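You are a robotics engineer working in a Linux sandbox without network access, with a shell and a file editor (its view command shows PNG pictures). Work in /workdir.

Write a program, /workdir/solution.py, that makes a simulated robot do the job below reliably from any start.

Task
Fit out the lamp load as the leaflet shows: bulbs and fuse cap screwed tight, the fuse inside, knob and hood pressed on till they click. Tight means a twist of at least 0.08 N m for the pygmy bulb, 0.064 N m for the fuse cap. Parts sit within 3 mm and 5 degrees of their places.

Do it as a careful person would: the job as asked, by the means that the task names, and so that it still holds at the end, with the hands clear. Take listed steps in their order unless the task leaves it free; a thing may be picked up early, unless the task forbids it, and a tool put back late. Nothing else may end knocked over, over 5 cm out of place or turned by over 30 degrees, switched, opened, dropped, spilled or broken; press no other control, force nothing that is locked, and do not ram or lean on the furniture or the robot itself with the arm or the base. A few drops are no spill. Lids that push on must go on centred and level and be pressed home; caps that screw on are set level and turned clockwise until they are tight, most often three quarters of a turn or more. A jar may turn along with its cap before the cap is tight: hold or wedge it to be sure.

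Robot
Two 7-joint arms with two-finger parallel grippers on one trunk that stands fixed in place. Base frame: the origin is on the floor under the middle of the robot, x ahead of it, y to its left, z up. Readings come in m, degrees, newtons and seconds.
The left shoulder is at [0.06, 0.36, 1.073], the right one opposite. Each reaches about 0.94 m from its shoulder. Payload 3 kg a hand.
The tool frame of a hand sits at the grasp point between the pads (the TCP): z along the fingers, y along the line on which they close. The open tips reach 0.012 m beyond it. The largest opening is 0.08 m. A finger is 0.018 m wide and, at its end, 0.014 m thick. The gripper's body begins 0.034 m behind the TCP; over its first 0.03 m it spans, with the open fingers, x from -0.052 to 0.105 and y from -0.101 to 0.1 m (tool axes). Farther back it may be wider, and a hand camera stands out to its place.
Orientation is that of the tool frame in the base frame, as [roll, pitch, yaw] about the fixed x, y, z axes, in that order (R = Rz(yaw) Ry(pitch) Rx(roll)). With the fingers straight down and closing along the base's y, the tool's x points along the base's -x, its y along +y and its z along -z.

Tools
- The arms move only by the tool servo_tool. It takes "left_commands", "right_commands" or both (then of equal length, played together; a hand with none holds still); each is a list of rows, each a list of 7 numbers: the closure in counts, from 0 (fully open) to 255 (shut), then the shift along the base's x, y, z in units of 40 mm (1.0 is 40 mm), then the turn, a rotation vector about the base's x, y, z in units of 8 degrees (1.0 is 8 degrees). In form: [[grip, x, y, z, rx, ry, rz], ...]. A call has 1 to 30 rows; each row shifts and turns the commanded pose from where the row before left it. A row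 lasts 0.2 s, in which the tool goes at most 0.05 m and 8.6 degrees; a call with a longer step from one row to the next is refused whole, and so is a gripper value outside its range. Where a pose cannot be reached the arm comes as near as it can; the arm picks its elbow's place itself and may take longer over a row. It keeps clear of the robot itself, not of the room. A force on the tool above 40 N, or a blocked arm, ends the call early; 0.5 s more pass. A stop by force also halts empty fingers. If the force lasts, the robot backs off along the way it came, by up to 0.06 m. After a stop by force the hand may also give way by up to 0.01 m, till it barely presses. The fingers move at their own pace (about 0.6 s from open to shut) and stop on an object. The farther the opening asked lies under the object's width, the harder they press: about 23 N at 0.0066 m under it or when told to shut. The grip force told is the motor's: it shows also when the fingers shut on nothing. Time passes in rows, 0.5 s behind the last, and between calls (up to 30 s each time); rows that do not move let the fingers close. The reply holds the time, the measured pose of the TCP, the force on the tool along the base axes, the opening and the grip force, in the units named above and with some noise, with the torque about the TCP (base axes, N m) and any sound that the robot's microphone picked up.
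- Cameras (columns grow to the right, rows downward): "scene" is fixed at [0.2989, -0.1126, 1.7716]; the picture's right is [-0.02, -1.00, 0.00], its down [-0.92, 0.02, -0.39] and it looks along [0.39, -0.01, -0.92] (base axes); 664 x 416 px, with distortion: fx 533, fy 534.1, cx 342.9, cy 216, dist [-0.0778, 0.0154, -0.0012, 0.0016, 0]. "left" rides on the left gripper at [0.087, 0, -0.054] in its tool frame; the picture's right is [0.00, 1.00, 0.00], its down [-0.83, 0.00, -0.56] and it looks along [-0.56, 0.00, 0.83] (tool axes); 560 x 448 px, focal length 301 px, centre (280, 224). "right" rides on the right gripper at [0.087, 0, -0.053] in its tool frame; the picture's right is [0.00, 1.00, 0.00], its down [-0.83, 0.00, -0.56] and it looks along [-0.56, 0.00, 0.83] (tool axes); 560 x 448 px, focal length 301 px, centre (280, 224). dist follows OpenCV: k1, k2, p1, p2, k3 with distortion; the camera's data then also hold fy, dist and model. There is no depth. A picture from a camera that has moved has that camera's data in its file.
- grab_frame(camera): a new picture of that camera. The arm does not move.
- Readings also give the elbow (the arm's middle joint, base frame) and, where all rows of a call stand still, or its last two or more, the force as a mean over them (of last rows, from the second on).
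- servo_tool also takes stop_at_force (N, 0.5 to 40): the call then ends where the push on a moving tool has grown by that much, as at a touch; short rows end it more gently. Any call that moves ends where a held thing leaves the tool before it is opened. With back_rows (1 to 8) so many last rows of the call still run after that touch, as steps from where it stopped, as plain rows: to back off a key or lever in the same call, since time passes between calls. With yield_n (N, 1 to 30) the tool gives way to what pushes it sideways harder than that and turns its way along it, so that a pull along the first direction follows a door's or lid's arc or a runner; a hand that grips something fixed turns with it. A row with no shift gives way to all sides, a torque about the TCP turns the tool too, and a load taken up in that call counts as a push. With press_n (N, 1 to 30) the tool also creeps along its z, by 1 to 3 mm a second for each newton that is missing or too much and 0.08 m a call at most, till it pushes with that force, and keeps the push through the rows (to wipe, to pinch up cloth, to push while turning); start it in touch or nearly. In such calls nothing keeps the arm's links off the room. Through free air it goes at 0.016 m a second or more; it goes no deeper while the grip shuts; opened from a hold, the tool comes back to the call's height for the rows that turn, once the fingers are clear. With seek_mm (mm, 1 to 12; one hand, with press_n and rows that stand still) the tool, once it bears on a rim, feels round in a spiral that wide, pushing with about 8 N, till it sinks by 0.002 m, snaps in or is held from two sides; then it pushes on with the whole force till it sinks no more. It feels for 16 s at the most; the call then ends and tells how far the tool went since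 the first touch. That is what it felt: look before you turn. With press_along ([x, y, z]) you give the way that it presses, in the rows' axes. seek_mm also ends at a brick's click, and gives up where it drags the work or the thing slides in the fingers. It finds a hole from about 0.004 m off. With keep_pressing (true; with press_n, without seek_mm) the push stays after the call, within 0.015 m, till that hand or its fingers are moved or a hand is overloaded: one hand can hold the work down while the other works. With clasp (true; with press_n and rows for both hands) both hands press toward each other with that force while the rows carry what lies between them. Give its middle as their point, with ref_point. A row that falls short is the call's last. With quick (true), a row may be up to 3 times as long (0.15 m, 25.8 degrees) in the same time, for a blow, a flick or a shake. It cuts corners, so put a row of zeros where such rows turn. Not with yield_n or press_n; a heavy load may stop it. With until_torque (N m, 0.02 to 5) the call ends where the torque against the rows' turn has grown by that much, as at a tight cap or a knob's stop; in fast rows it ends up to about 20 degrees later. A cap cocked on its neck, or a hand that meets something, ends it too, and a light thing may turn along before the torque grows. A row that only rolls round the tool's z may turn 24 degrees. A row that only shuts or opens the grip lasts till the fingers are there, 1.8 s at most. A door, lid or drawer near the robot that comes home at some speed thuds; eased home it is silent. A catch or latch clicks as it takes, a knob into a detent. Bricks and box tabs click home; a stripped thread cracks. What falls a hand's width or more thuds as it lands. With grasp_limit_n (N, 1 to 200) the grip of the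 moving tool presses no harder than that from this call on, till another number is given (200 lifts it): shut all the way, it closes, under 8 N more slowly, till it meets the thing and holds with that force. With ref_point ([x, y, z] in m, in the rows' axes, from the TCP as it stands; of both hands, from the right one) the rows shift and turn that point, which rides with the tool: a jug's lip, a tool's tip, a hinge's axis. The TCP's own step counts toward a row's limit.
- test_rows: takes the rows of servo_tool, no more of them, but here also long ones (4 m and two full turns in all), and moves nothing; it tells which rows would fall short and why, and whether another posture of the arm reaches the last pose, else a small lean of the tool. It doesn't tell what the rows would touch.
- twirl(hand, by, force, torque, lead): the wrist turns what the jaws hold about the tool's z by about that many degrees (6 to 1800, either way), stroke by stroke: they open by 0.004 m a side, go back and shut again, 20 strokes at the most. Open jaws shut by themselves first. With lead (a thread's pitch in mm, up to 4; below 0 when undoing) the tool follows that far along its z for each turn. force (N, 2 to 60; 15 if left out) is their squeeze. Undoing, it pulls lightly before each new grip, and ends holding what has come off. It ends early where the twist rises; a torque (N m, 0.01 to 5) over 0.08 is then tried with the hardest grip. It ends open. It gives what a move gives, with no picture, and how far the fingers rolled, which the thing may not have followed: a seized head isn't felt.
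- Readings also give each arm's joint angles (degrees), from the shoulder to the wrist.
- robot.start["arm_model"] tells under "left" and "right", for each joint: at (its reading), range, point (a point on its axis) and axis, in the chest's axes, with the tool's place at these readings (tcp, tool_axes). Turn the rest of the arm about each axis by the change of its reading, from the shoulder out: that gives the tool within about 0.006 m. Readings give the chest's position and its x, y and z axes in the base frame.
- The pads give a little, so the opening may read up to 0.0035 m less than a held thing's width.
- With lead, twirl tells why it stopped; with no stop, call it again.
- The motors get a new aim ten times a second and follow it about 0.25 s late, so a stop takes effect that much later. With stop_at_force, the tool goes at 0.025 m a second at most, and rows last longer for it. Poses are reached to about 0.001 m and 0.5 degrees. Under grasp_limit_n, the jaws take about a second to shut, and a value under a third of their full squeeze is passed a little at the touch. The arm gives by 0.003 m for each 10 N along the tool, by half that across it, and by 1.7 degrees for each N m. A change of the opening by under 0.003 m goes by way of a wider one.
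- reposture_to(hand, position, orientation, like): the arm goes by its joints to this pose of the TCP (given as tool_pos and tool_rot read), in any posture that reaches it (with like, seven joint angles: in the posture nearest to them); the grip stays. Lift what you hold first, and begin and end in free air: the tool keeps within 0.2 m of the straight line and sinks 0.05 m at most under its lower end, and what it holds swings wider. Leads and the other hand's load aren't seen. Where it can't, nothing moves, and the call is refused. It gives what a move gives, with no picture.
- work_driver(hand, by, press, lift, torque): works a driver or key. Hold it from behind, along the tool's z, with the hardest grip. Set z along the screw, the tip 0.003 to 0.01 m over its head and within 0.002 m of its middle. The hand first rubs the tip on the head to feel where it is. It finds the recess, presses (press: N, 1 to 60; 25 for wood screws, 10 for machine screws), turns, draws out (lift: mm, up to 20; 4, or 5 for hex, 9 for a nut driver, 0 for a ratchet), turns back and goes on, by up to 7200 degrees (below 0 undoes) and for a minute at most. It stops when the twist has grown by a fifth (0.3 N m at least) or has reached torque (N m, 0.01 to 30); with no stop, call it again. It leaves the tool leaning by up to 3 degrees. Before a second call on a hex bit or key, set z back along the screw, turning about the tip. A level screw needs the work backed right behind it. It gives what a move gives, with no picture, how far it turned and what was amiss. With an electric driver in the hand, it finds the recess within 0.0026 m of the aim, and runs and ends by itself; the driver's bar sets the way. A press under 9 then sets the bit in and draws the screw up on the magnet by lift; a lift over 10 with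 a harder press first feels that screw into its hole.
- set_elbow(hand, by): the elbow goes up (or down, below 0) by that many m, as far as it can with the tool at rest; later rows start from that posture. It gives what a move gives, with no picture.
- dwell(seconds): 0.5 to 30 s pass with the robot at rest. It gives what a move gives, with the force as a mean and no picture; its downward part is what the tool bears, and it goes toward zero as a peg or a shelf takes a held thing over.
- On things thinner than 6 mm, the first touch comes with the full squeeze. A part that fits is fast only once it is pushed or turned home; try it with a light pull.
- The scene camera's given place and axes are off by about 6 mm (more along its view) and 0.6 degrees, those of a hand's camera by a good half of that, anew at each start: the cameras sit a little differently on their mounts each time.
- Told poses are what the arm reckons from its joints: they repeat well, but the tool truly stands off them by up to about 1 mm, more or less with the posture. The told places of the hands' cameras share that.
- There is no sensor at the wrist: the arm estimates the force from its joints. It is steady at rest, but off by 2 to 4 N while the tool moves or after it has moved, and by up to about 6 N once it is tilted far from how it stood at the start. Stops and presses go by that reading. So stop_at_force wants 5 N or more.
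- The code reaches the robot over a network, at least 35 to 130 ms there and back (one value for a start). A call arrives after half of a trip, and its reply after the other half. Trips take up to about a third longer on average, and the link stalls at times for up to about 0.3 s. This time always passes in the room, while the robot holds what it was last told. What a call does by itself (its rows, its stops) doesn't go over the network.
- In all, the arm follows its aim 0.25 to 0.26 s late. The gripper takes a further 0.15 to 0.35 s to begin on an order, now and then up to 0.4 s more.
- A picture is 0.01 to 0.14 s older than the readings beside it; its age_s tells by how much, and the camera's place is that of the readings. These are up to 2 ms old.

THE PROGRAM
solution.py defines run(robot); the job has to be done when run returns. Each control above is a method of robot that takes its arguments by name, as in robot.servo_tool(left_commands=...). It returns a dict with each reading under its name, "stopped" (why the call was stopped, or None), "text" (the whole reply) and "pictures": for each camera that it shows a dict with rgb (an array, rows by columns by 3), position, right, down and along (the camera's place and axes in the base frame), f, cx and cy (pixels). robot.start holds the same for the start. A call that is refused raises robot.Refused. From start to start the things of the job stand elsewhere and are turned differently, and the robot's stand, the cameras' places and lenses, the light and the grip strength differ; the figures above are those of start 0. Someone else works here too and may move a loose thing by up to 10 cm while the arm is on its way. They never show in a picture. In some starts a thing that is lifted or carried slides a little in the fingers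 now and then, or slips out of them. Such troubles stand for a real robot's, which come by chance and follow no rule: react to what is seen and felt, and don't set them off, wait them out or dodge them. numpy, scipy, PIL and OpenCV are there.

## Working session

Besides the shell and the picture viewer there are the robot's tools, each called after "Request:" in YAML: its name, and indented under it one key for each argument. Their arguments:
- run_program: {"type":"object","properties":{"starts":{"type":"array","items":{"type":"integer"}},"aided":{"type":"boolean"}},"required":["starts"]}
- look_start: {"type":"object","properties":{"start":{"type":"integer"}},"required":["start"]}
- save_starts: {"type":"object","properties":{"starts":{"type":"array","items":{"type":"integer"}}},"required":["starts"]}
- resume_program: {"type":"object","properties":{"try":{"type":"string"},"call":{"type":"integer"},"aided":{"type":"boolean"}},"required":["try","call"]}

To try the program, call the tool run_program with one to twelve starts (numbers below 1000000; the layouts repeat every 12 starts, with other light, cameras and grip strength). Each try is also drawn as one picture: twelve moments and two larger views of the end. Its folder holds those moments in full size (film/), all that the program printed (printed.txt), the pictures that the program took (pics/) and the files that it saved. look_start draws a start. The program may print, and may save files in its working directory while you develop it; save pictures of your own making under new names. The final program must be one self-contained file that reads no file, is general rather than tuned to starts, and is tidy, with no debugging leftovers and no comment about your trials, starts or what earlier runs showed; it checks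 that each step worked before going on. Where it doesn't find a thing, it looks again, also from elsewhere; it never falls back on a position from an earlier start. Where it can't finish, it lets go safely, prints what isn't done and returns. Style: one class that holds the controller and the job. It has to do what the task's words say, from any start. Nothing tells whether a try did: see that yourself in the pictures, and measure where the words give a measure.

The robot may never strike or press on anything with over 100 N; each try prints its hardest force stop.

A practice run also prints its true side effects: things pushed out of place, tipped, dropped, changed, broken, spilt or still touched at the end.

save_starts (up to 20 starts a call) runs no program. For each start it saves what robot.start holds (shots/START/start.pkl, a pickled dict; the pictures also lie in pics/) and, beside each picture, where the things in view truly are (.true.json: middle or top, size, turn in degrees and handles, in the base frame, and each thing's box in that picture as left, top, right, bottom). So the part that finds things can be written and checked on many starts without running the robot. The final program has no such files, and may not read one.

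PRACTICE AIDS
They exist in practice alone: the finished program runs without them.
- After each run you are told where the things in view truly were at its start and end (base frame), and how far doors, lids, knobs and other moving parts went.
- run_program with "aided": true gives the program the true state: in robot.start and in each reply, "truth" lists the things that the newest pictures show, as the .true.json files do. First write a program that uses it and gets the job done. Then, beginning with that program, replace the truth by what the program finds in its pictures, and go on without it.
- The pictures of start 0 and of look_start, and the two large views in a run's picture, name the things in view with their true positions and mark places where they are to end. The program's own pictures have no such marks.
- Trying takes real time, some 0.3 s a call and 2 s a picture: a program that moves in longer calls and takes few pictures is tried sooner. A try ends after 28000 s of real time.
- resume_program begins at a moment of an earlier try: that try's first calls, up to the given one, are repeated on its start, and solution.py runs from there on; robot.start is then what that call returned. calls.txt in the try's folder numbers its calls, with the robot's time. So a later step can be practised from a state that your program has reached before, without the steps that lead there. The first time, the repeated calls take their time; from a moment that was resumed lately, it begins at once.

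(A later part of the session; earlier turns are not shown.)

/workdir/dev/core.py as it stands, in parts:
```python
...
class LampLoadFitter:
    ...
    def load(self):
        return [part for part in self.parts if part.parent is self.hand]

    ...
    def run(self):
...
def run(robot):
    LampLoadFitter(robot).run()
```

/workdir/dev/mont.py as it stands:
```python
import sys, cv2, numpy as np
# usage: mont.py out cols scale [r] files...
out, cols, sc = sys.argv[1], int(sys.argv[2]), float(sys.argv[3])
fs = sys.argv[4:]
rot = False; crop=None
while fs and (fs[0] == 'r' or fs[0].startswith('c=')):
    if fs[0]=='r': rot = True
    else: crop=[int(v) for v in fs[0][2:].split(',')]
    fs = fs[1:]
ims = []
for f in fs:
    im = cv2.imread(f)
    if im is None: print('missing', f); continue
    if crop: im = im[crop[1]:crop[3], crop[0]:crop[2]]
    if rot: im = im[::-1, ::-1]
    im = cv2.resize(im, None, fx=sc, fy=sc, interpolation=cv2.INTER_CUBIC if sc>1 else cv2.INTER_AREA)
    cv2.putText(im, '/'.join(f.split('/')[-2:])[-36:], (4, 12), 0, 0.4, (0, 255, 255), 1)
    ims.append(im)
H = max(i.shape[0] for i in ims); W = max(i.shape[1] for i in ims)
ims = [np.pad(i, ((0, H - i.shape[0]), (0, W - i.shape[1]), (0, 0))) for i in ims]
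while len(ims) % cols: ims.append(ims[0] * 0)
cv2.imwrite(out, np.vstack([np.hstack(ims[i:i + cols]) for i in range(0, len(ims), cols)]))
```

View /tmp/m207.png

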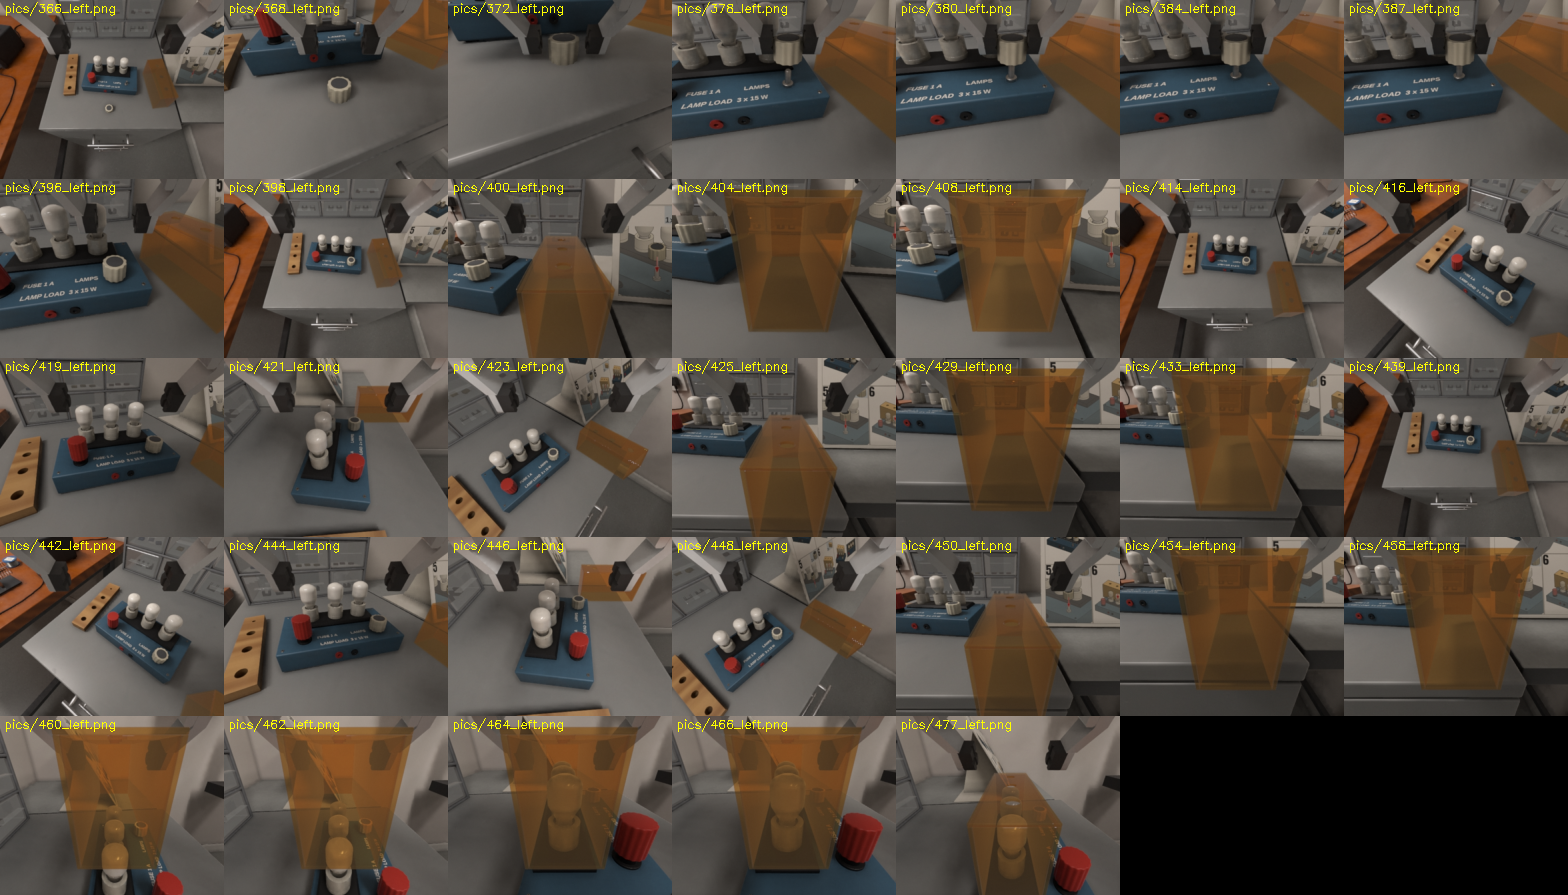

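```bash
cd /workdir/runs/048_start207; ls; sed -n 400,442p calls.txt | cut -c1-260; grep -n "def fit_hood" -A95 /workdir/solution.py
```

```text
calls.txt
film
film.png
pics
printed.txt
solution.py
400 917.4 s servo_tool
401 917.5 s grab_frame
402 918.5 s servo_tool
403 920.5 s servo_tool
404 921.4 s servo_tool
405 921.5 s grab_frame
406 922.6 s servo_tool
407 924.3 s servo_tool
408 925.5 s servo_tool
409 925.6 s grab_frame
410 930.5 s servo_tool
411 930.7 s grab_frame
412 932.0 s servo_tool
413 932.1 s grab_frame
414 936.2 s servo_tool
415 936.4 s grab_frame
416 937.5 s servo_tool
417 937.6 s grab_frame
418 938.7 s servo_tool
419 939.7 s servo_tool
420 941.3 s servo_tool
421 942.1 s servo_tool
422 943.1 s servo_tool
423 944.1 s servo_tool
424 945.1 s servo_tool
425 946.3 s servo_tool
426 947.9 s servo_tool
427 948.0 s grab_frame
428 953.8 s servo_tool
429 956.4 s reposture_to
```

View /tmp/m206.png

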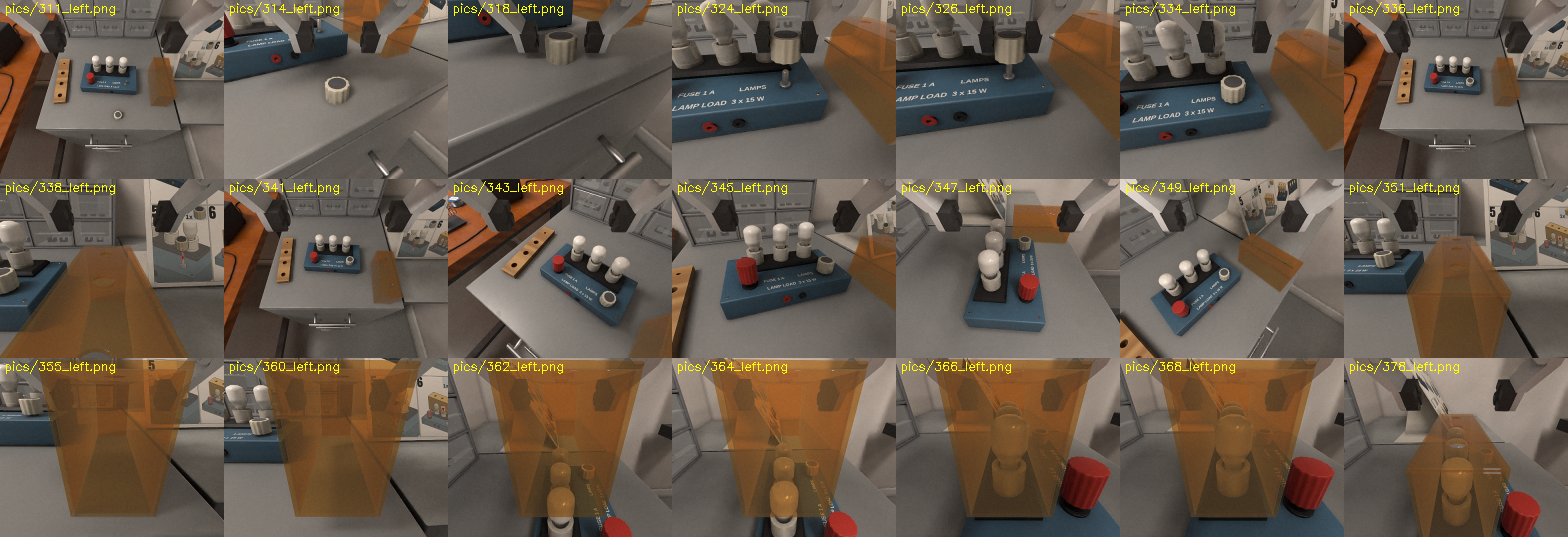

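```bash
cd /workdir; grep -n "    def " solution.py | sed -n 1,200p; sed -n 355,400p runs/048_start207/calls.txt; ls runs/048_start207/film
```

```text
327:    def unpack(x):
330:    def misses(x):
398:    def placed(x):
401:    def misses(x):
462:    def __init__(self, robot):
477:        def thing(**facts):
494:    def pose_of(self, thing):
497:    def put(self, thing, pose, parent=None):
501:    def forget(self, thing):
504:    def seat_of(self, part, height):
507:    def is_located(self, thing):
510:    def located(self, *but):
513:    def screens(self, thing):
517:    def obstacles(self, *but):
521:    def load(self):
526:    def use(self, side):
530:    def measured(self):
533:    def reading(self, name):
536:    def row(self, step=np.zeros(6)):
539:    def rows_to(self, goal, pace):
548:    def play(self, rows, **options):
560:    def move(self, goal, pace=0.01, **options):
563:    def settle(self, goal):
573:    def lower(self, goal, pace, force):
580:    def push(self):
583:    def set_fingers(self, opening, **options):
587:    def rise(self, height=0.045):
590:    def raised_clear(self, tool, width, points):
592:        def bodies():
600:    def clear_way(self, goal, width):
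608:    def travel(self, goal, opening=None):
621:    def park(self):
634:    def look(self):
640:    def look_at(self, target, distance, yaw, lean):
648:    def look_round(self, viewpoints):
651:    def sight_case(self, target):
662:    def fit_mount(self, views, millimetres, degrees):
668:    def find_case(self):
688:    def refine(self, thing, pose, views, spreads=STANDING):
695:    def track(self, thing, views):
708:    def tinted(self, thing, spots, views, slack):
718:    def strays(self, part, views):
739:    def likely_places(self, thing, views):
741:        def place(trust, spots, stances, parent=None, spreads=STANDING):
766:    def is_buried(self, part, pose):
771:    def search(self, thing, views):
790:    def is_loose(self, thing):
793:    def locate(self, views):
805:    def survey(self, part):
817:    def track_in_hand(self, part, view):
838:    def track_on_rim(self, part):
849:    def height_in_seat(self, part, view, expected):
866:    def awkwardness(self, tool):
880:    def crowding(self, tool, part, spare, points):
889:    def best_turn(self, part, pose, grasp, spare, points):
904:    def best_stroke(self, part, grasp, points):
914:    def best_at_seat(self, part, grasp, points):
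923:    def free_places(self, part, stance, points):
932:    def rests(self, part):
940:    def best_rest(self, part, grasp, points):
949:    def grasps(self, part):
957:    def side_grasps(self, part):
967:    def plan_pick(self, part):
985:    def holds(self, part):
988:    def pick(self, part, grasp, spin, opening):
990:        def tool(lift=0.0):
1005:    def close_in(self, part, tool, first_view):
1017:    def grip(self, part, spin):
1026:    def lift_hood(self):
1037:    def put_down(self, part):
1053:    def fetch(self, part):
1065:    def take(self, part):
1073:    def line_up(self, part, spin):
1090:    def set_in(self, part):
1100:        def tool(height):
1119:    def swing(self, part, degrees, sink=0.0, **options):
1125:    def regrip(self, part, tool):
1132:    def feels_tight(self, part, tool, degrees):
1141:    def screw(self, part):
1150:        def tool(by=0):
1181:    def press(self, goal):
1191:    def check_seated(self, part):
1199:    def assemble(self, part):
1217:    def withdraw(self):
1224:    def begin(self):
1231:    def run(self):
355 822.8 s servo_tool
356 823.6 s servo_tool
357 823.7 s grab_frame
358 824.8 s servo_tool
359 826.5 s servo_tool
360 827.7 s servo_tool
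361 827.8 s grab_frame
362 830.7 s servo_tool
363 834.5 s servo_tool
364 835.7 s servo_tool
365 837.3 s servo_tool
366 840.9 s servo_tool
367 841.0 s grab_frame
368 844.7 s servo_tool
369 844.8 s grab_frame
370 848.5 s servo_tool
371 848.7 s grab_frame
372 852.5 s servo_tool
373 852.6 s grab_frame
374 856.2 s servo_tool
375 856.3 s grab_frame
376 868.8 s servo_tool
377 868.9 s grab_frame
378 870.0 s servo_tool
379 872.0 s servo_tool
380 872.8 s servo_tool
381 872.9 s grab_frame
382 874.0 s servo_tool
383 875.6 s servo_tool
384 876.9 s servo_tool
385 877.0 s grab_frame
386 879.1 s servo_tool
387 882.9 s servo_tool
388 884.1 s servo_tool
389 885.8 s servo_tool
390 889.4 s servo_tool
391 889.5 s grab_frame
392 893.2 s servo_tool
393 893.3 s grab_frame
394 897.0 s servo_tool
395 897.1 s grab_frame
396 900.8 s servo_tool
397 900.9 s grab_frame
398 904.5 s servo_tool
399 904.6 s grab_frame
400 917.4 s servo_tool
00_0s.png
01_57s.png
02_94s.png
03_126s.png
04_177s.png
05_221s.png
06_317s.png
07_400s.png
08_556s.png
09_686s.png
10_893s.png
11_956s.png
```

```bash
cd /workdir/dev; python3 - <<'E'
import json,subprocess
S=json.load(open('/tmp/seg_211.json'))
fs=S[5]+S[6]
subprocess.run(['python3','mont.py','/tmp/m211.png','7','0.4','r']+fs)
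S=json.load(open('/tmp/seg_205.json'))
fs=S[1]+S[2]
subprocess.run(['python3','mont.py','/tmp/m205.png','5','0.55','r']+fs)
fs=[]
for n in range(204,216):
    S=json.load(open(f'/tmp/seg_{n}.json'))
    segs=[s for s in S[1:] if len(s)>2]
    fs.append(segs[3][-1])
subprocess.run(['python3','mont.py','/tmp/mfuse.png','4','0.7','r']+fs)
E
```

```text
(no output)
```

View /tmp/m211.png

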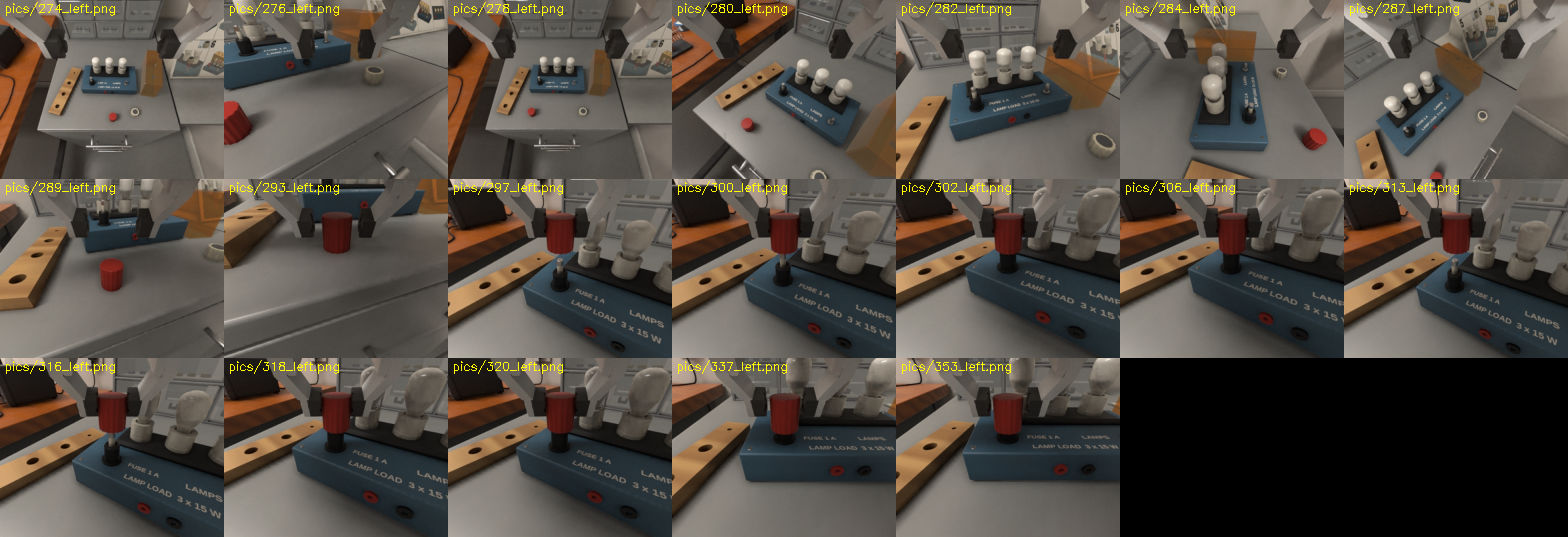

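```bash
cd /workdir; sed -n 520,632p solution.py; sed -n 985,1244p solution.py
```

```text
    def load(self):
        return [part for part in self.parts if part.parent is self.hand]

    # ------------------------------------------------------------ moving

    def use(self, side):
        self.arm = self.arms[side]
        self.aim = self.measured()

    def measured(self):
        return tool_pose(self.reply, self.arm.side)

    def reading(self, name):
        return self.reply[f'{self.arm.side}_{name}']

    def row(self, step=np.zeros(6)):
        return [round(255 * (1 - self.opening / OPEN)), *step[:3] / 0.04, *step[3:] / DEG / 8]

    def rows_to(self, goal, pace):
        rows = []
        for pose in path_between(self.aim, goal, pace):
            step = step_between(self.aim, pose)
            step[:3] = step[:3].round(4)  # the arm takes its shifts in tenths of a millimetre
            rows.append(self.row(step))
            self.aim = nudge(self.aim, step)
        return rows

    def play(self, rows, **options):
        """Play rows on the working arm; False if something stopped them."""
        for start in range(0, len(rows), 30):
            self.reply = self.robot.servo_tool(**{f'{self.arm.side}_commands': rows[start:start + 30]}, **options)
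            self.clicked |= any(line.startswith('heard') and ('snap' in line or 'click' in line)
                                for line in self.reply['text'].splitlines())
            self.hand.local = self.measured()
            if self.reply['stopped']:
                self.aim = self.measured()
                return False
        return True

    def move(self, goal, pace=0.01, **options):
        return self.play(self.rows_to(goal, pace) + [self.row()], **options)

    def settle(self, goal):
        """Go to a pose close by and take out most of what the arm lacks of it."""
        self.move(goal, 0.004)
        for _ in range(2):
            miss = step_between(self.measured(), goal)
            if norm(miss[:2]) < 0.5 * MM and abs(miss[2]) < MM and norm(miss[3:]) < 0.7 * DEG:
                break
            self.aim = nudge(self.aim, -0.5 * miss)
            self.move(goal, 0.004)

    def lower(self, goal, pace, force):
        """Go on to the goal until something resists twice; gives how far above the goal the hand ends."""
        for _ in range(2):
            if self.play(self.rows_to(goal, pace), stop_at_force=force) or self.push() > 0.6 * force:
                break
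        return self.measured()[2, 3] - goal[2, 3]

    def push(self):
        return self.reading('contact_force')[2]

    def set_fingers(self, opening, **options):
        self.opening = opening
        self.play([self.row()], **options)

    def rise(self, height=0.045):
        self.move(shift(z=height) @ self.aim, 0.012)

    def raised_clear(self, tool, width, points):
        """The pose, raised till the hand and its load, even if that sags, are clear of the points."""
        def bodies():
            return hand_bodies(tool, width) + [(part.model, shift(z=-sag * part.model.size[2]) @ tool @ part.local)
                                               for part in self.load() for sag in (0, 0.15)]

        while gap(bodies(), points, self.floor, 0.012) < 0.011:
            tool = shift(z=0.004) @ tool
        return tool

    def clear_way(self, goal, width):
        """Poses from here to over the goal, which rise no sooner and no higher than they must."""
        points, stride = self.obstacles(), 1 if self.load() else 2
        way = [self.aim, *path_between(self.aim, goal, 0.02)]
        heights = maximum_filter1d([self.raised_clear(tool, width, points)[2, 3] for tool in way], 2 * stride + 1)
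        heights = np.minimum(np.maximum.accumulate(heights), np.maximum.accumulate(heights[::-1])[::-1])
        return [at_height(way[k], heights[k]) for k in (*range(0, len(way) - 1, stride), -1)]

    def travel(self, goal, opening=None):
        """Go to a pose in free air; False if it wasn't reached."""
        start, *way = self.clear_way(goal, max(self.reading('grip_width'), opening or 0))
        rows = self.rows_to(start, 0.015) + [self.row()]
        self.opening = self.opening if opening is None else opening
        for pose in way:
            rows += self.rows_to(pose, 0.03 if self.load() else 0.048)
        rows += [self.row()] + self.rows_to(goal, 0.015) + [self.row()] * 2
        reached = self.play(rows) and is_near(self.measured(), goal, 3 * MM, 2)
        if not reached:
            self.aim = self.measured()
        return reached

    def park(self):
        """Take the hand up and back; the way aside goes by the joints, lest the elbow swing out to the wall."""
        rest = self.arm.shoulder + (0.38, 0, 0.01)
        self.travel(frame((rest[0] + 0.1, self.aim[1, 3], rest[2])) @ hand_down(0, 0), OPEN)
        try:
            self.reply = self.robot.reposture_to(hand=self.arm.side, position=rest.tolist(),
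                                                 orientation=[180, 0, 180], like=self.arm.posture)
            self.aim = self.measured()
        except self.robot.Refused:
            self.travel(frame(rest) @ hand_down(0, 0))

    # ------------------------------------------------------------ looking
    def holds(self, part):
        return abs(self.reading('grip_width') - part.width) < 3.5 * MM and self.reading('grasp_force') > 3

    def pick(self, part, grasp, spin, opening):
        """Grip a loose part, looking at it on the way down; leaves it in the hand if that worked."""
        def tool(lift=0.0):
            return shift(z=lift) @ self.pose_of(part) @ turn(z=spin) @ grasp

        if not self.travel(tool(0.045), opening):
            self.mishaps.append(tool())
            return
        view = self.look()
        if self.track(part, [view]):
            if self.close_in(part, tool, view) and self.grip(part, spin):
                return
            self.set_fingers(opening)
            self.rise()
        self.mishaps.append(tool())
        self.forget(part)

    def close_in(self, part, tool, first_view):
        """Lower the open hand round a part and centre it by a second look; False if either fails."""
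        self.play(self.rows_to(tool(0.032), 0.007))
        if self.lower(tool(), 0.005, 8) > 2 * MM:
            return False
        self.play([self.row()])
        view = self.look()
        if not (self.track(part, [view]) and self.track(part, [first_view, view])):
            return False
        self.settle(tool())
        return True

    def grip(self, part, spin):
        """Shut the fingers on a part, which centres it between them; False if it isn't held well."""
        self.set_fingers(0, grasp_limit_n=part.squeeze)
        if not self.holds(part):
            return False
        held = inv(self.hand.local) @ self.pose_of(part) @ turn(z=spin)
        part.parent, part.local = self.hand, shift(y=-held[1, 3]) @ held
        return part is not self.hood or self.lift_hood()

    def lift_hood(self):
        """Lift the hood, which is tall enough to slide far and still be held; False if it did and was set back."""
        start, held = self.aim, self.hood.local
        self.move(self.raised_clear(start, self.hood.width, self.obstacles()), 0.015)
        if not self.holds(self.hood):
            return False
        if self.track_in_hand(self.hood, self.look()) and is_near(held, self.hood.local, 6 * MM, 5):
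            return True
        self.lower(start, 2 * MM, 7)
        return False

    def put_down(self, part):
        """Lay the held part on a free place of the worktop and let go."""
        points = self.obstacles(part)
        pose = self.best_rest(part, inv(part.local), points)[1]
        if pose is None:
            here = self.pose_of(part)
            pose = next(iter(self.free_places(part, frame(rotation=here[:3, :3]), points)), here)
        tool = pose @ inv(part.local)
        if self.travel(shift(z=0.03) @ tool):
            self.lower(shift(z=-0.5 * MM) @ tool, 2 * MM, 7)
            self.set_fingers(part.width + 14 * MM)
            self.forget(part)
            self.rise()
        elif not self.holds(part):
            self.forget(part)

    def fetch(self, part):
        """Have the right hand bring a part that the left one can't grip to a free place."""
        self.park()
        self.use('right')
        plan = self.plan_pick(part)
        if plan is None:
            raise RuntimeError(f'the {part.name} cannot be gripped where it is')
        self.arm.mount = self.fit_mount(self.look_round(VIEWPOINTS[:1]), 0.5, 0.1).mount
        self.pick(part, *plan)
        self.withdraw()
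        self.use('left')

    def take(self, part):
        """Pick a part up with the left hand, or else have it fetched."""
        plan = self.plan_pick(part)
        if plan:
            self.pick(part, *plan)
        else:
            self.fetch(part)

    def line_up(self, part, spin):
        """Bring the held part just over its seat by sight; False if it slid far, or something isn't seen."""
        grasp = inv(part.local)
        for height in (part.clear + 4 * MM, *[part.mouth + 2.5 * MM] * 3):
            view = self.look()
            if not (self.holds(part) and self.track_in_hand(part, view) and is_near(grasp, inv(part.local), 4 * MM, 5)):
                return False
            # The held hood fills the picture, and the case shows only faintly through it.
            if not self.track(self.case, [view]) and part is not self.hood:
                self.survey(part)
                return False
            miss = step_between(self.seat_of(part, height), self.pose_of(part))
            if norm(miss[:2]) < 0.4 * MM and abs(miss[2]) < 2 * MM and height < part.mouth + 3 * MM:
                break
            self.settle(self.seat_of(part, height) @ turn(z=spin) @ inv(part.local))
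        return True

    def set_in(self, part):
        """Carry the held part to its seat and lower it in; it stays in the hand if that didn't work."""
        if not self.holds(part):
            self.forget(part)
            return
        cost, spin, degrees = self.best_at_seat(part, inv(part.local), self.obstacles(part))
        if cost == np.inf:
            self.put_down(part)
            return

        def tool(height):
            return self.seat_of(part, height) @ turn(z=spin) @ inv(part.local)

        if not (self.travel(tool(part.clear + 12 * MM)) and self.line_up(part, spin)):
            return
        depth = part.rest if part.pitch or part is self.fuse else part.mouth - 5 * MM
        short = self.lower(tool(depth), 1.5 * MM, 7)
        if short > 2.5 * MM or not self.holds(part):
            if part is self.fuse and depth + short > part.mouth - 3 * MM:
                self.track_on_rim(part)
            self.rise(0.02)
            return
        if degrees:
            self.swing(part, degrees, part.pitch * degrees / 360)
        elif part is self.knob or part is self.hood:
            self.press(tool(part.home))
        self.put(part, self.seat_of(part, apply(inv(self.case.local), self.pose_of(part)[:3, 3])[2]), self.case)
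        self.set_fingers(part.width + 7 * MM)

    def swing(self, part, degrees, sink=0.0, **options):
        """Turn the hand clockwise about a part's seat while it sinks; False if it was stopped."""
        axis = frame(self.seat_of(part, 0)[:3, 3])
        end = shift(z=-sink) @ axis @ turn(z=-degrees) @ inv(axis) @ self.aim
        return self.play(self.rows_to(end, 0.01), **options)

    def regrip(self, part, tool):
        """Let go of a part in its seat, turn the hand back to a pose and grip it afresh."""
        self.opening = part.width + 7 * MM
        rows = [self.row()] + self.rows_to(tool, 0.01)
        self.opening = 0
        self.play(rows + [self.row()], grasp_limit_n=part.squeeze)

    def feels_tight(self, part, tool, degrees):
        """Whether a part that is down resists a further turn with more than the twist asked."""
        self.regrip(part, tool)
        resists = not self.swing(part, min(degrees, 40), until_torque=TWIST_MARGIN * part.twist)
        # A stop by torque swings the hand back a little, so a last stroke slips on unstopped.
        self.regrip(part, tool)
        self.swing(part, min(degrees, 60))
        return resists

    def screw(self, part):
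        """Screw a part in, stroke by stroke, till it is seen to be down and felt to be tight."""
        points = self.obstacles(part)
        grasp = min(self.grasps(part), key=lambda option: option[0] + self.best_stroke(part, option[1], points)[0])[1]
        cost, spin, degrees = self.best_stroke(part, grasp, points)
        if cost == np.inf:
            raise RuntimeError(f'there is no room to turn the {part.name}')
        height, opening, sink = part.local[2, 3], part.width + 7 * MM, part.pitch * degrees / 360

        def tool(by=0):
            return self.seat_of(part, height) @ turn(z=spin - by) @ grasp

        change = step_between(self.aim, tool(degrees))
        if norm(change[:3]) > 2 * MM or norm(change[3:5]) > 4 * DEG or abs(change[5]) > 9 * DEG:
            self.rise(0.03)
            if not (self.travel(shift(z=0.03) @ tool(), opening) and self.lower(tool(), 0.005, 8) < 2 * MM):
                self.rise()
                self.forget(part)
                return
        rounds_down = 0
        for _ in range(14):
            for _ in range(int(np.clip(np.ceil((height - part.home + 0.6 * MM) / sink), 1, 400 // degrees))):
                self.regrip(part, tool())
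                self.swing(part, degrees, np.clip(height - part.home, 0, sink))
                height = max(height - sink, part.home)
            # The torque reads coarsely. Slipping pads, which twist harder than asked, show in a part that stays put.
            tight = rounds_down > 0 and (self.feels_tight(part, tool(), degrees) or rounds_down > 3)
            self.set_fingers(opening)
            self.move(tool(np.clip(spin - 90, 0, degrees)))  # from the front, no neighbour hides the part
            height = self.height_in_seat(part, self.look(), height)
            rounds_down = rounds_down + 1 if height is not None and height < part.home + 1.2 * MM else 0
            part.done = tight and rounds_down > 0
            if part.done or height is None:
                break
        self.rise()
        if height is None:
            self.forget(part)
        elif not part.done:
            raise RuntimeError(f'the {part.name} does not screw tight')

    def press(self, goal):
        """Push down toward the goal and past it, till there is a click or the push is firm."""
        self.clicked = False
        self.play(self.rows_to(shift(z=2 * MM) @ goal, 1.5 * MM), stop_at_force=20)
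        for _ in range(12):
            if self.clicked or self.push() > 24:
                break
            self.move(shift(z=-1.5 * MM) @ self.aim, 1.5 * MM)
        self.move(shift(z=max(self.push(), 0) * 0.2 * MM) @ self.aim)

    def check_seated(self, part):
        """Draw back and see whether a part that was let go sits as deep as it should."""
        self.rise()
        height = self.height_in_seat(part, self.look(), part.home)
        part.done = height is not None and height < part.home + 1.5 * MM
        if not part.done:
            self.forget(part)

    def assemble(self, part):
        """Take one part through to its place, going back a step whenever one fails."""
        self.mishaps = []
        for _ in range(36):
            if part.done:
                return
            if part.parent is self.hand:
                self.set_in(part)
            elif part.parent is self.case and part.pitch:
                self.screw(part)
            elif part.parent is self.case:
                self.check_seated(part)
            else:
                self.survey(part)
                if part.parent is not self.case:
                    self.take(part)
        raise RuntimeError(f'the {part.name} could not be fitted')

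    def withdraw(self):
        """Put down what is still held and take the hand away."""
        for _ in range(3):
            for part in self.load():
                self.put_down(part)
        self.park()

    def begin(self):
        """Get the right arm out of the way and find everything."""
        self.use('right')
        self.park()
        self.use('left')
        self.locate(self.find_case())

    def run(self):
        try:
            try:
                self.begin()
                for part in self.parts:
                    self.assemble(part)
            finally:
                self.withdraw()
        except (RuntimeError, self.robot.Refused) as trouble:
            print(f'Stopped: {trouble}. Not done:', ', '.join(part.name for part in self.parts if not part.done))


def run(robot):
    LampLoadFitter(robot).run()
```

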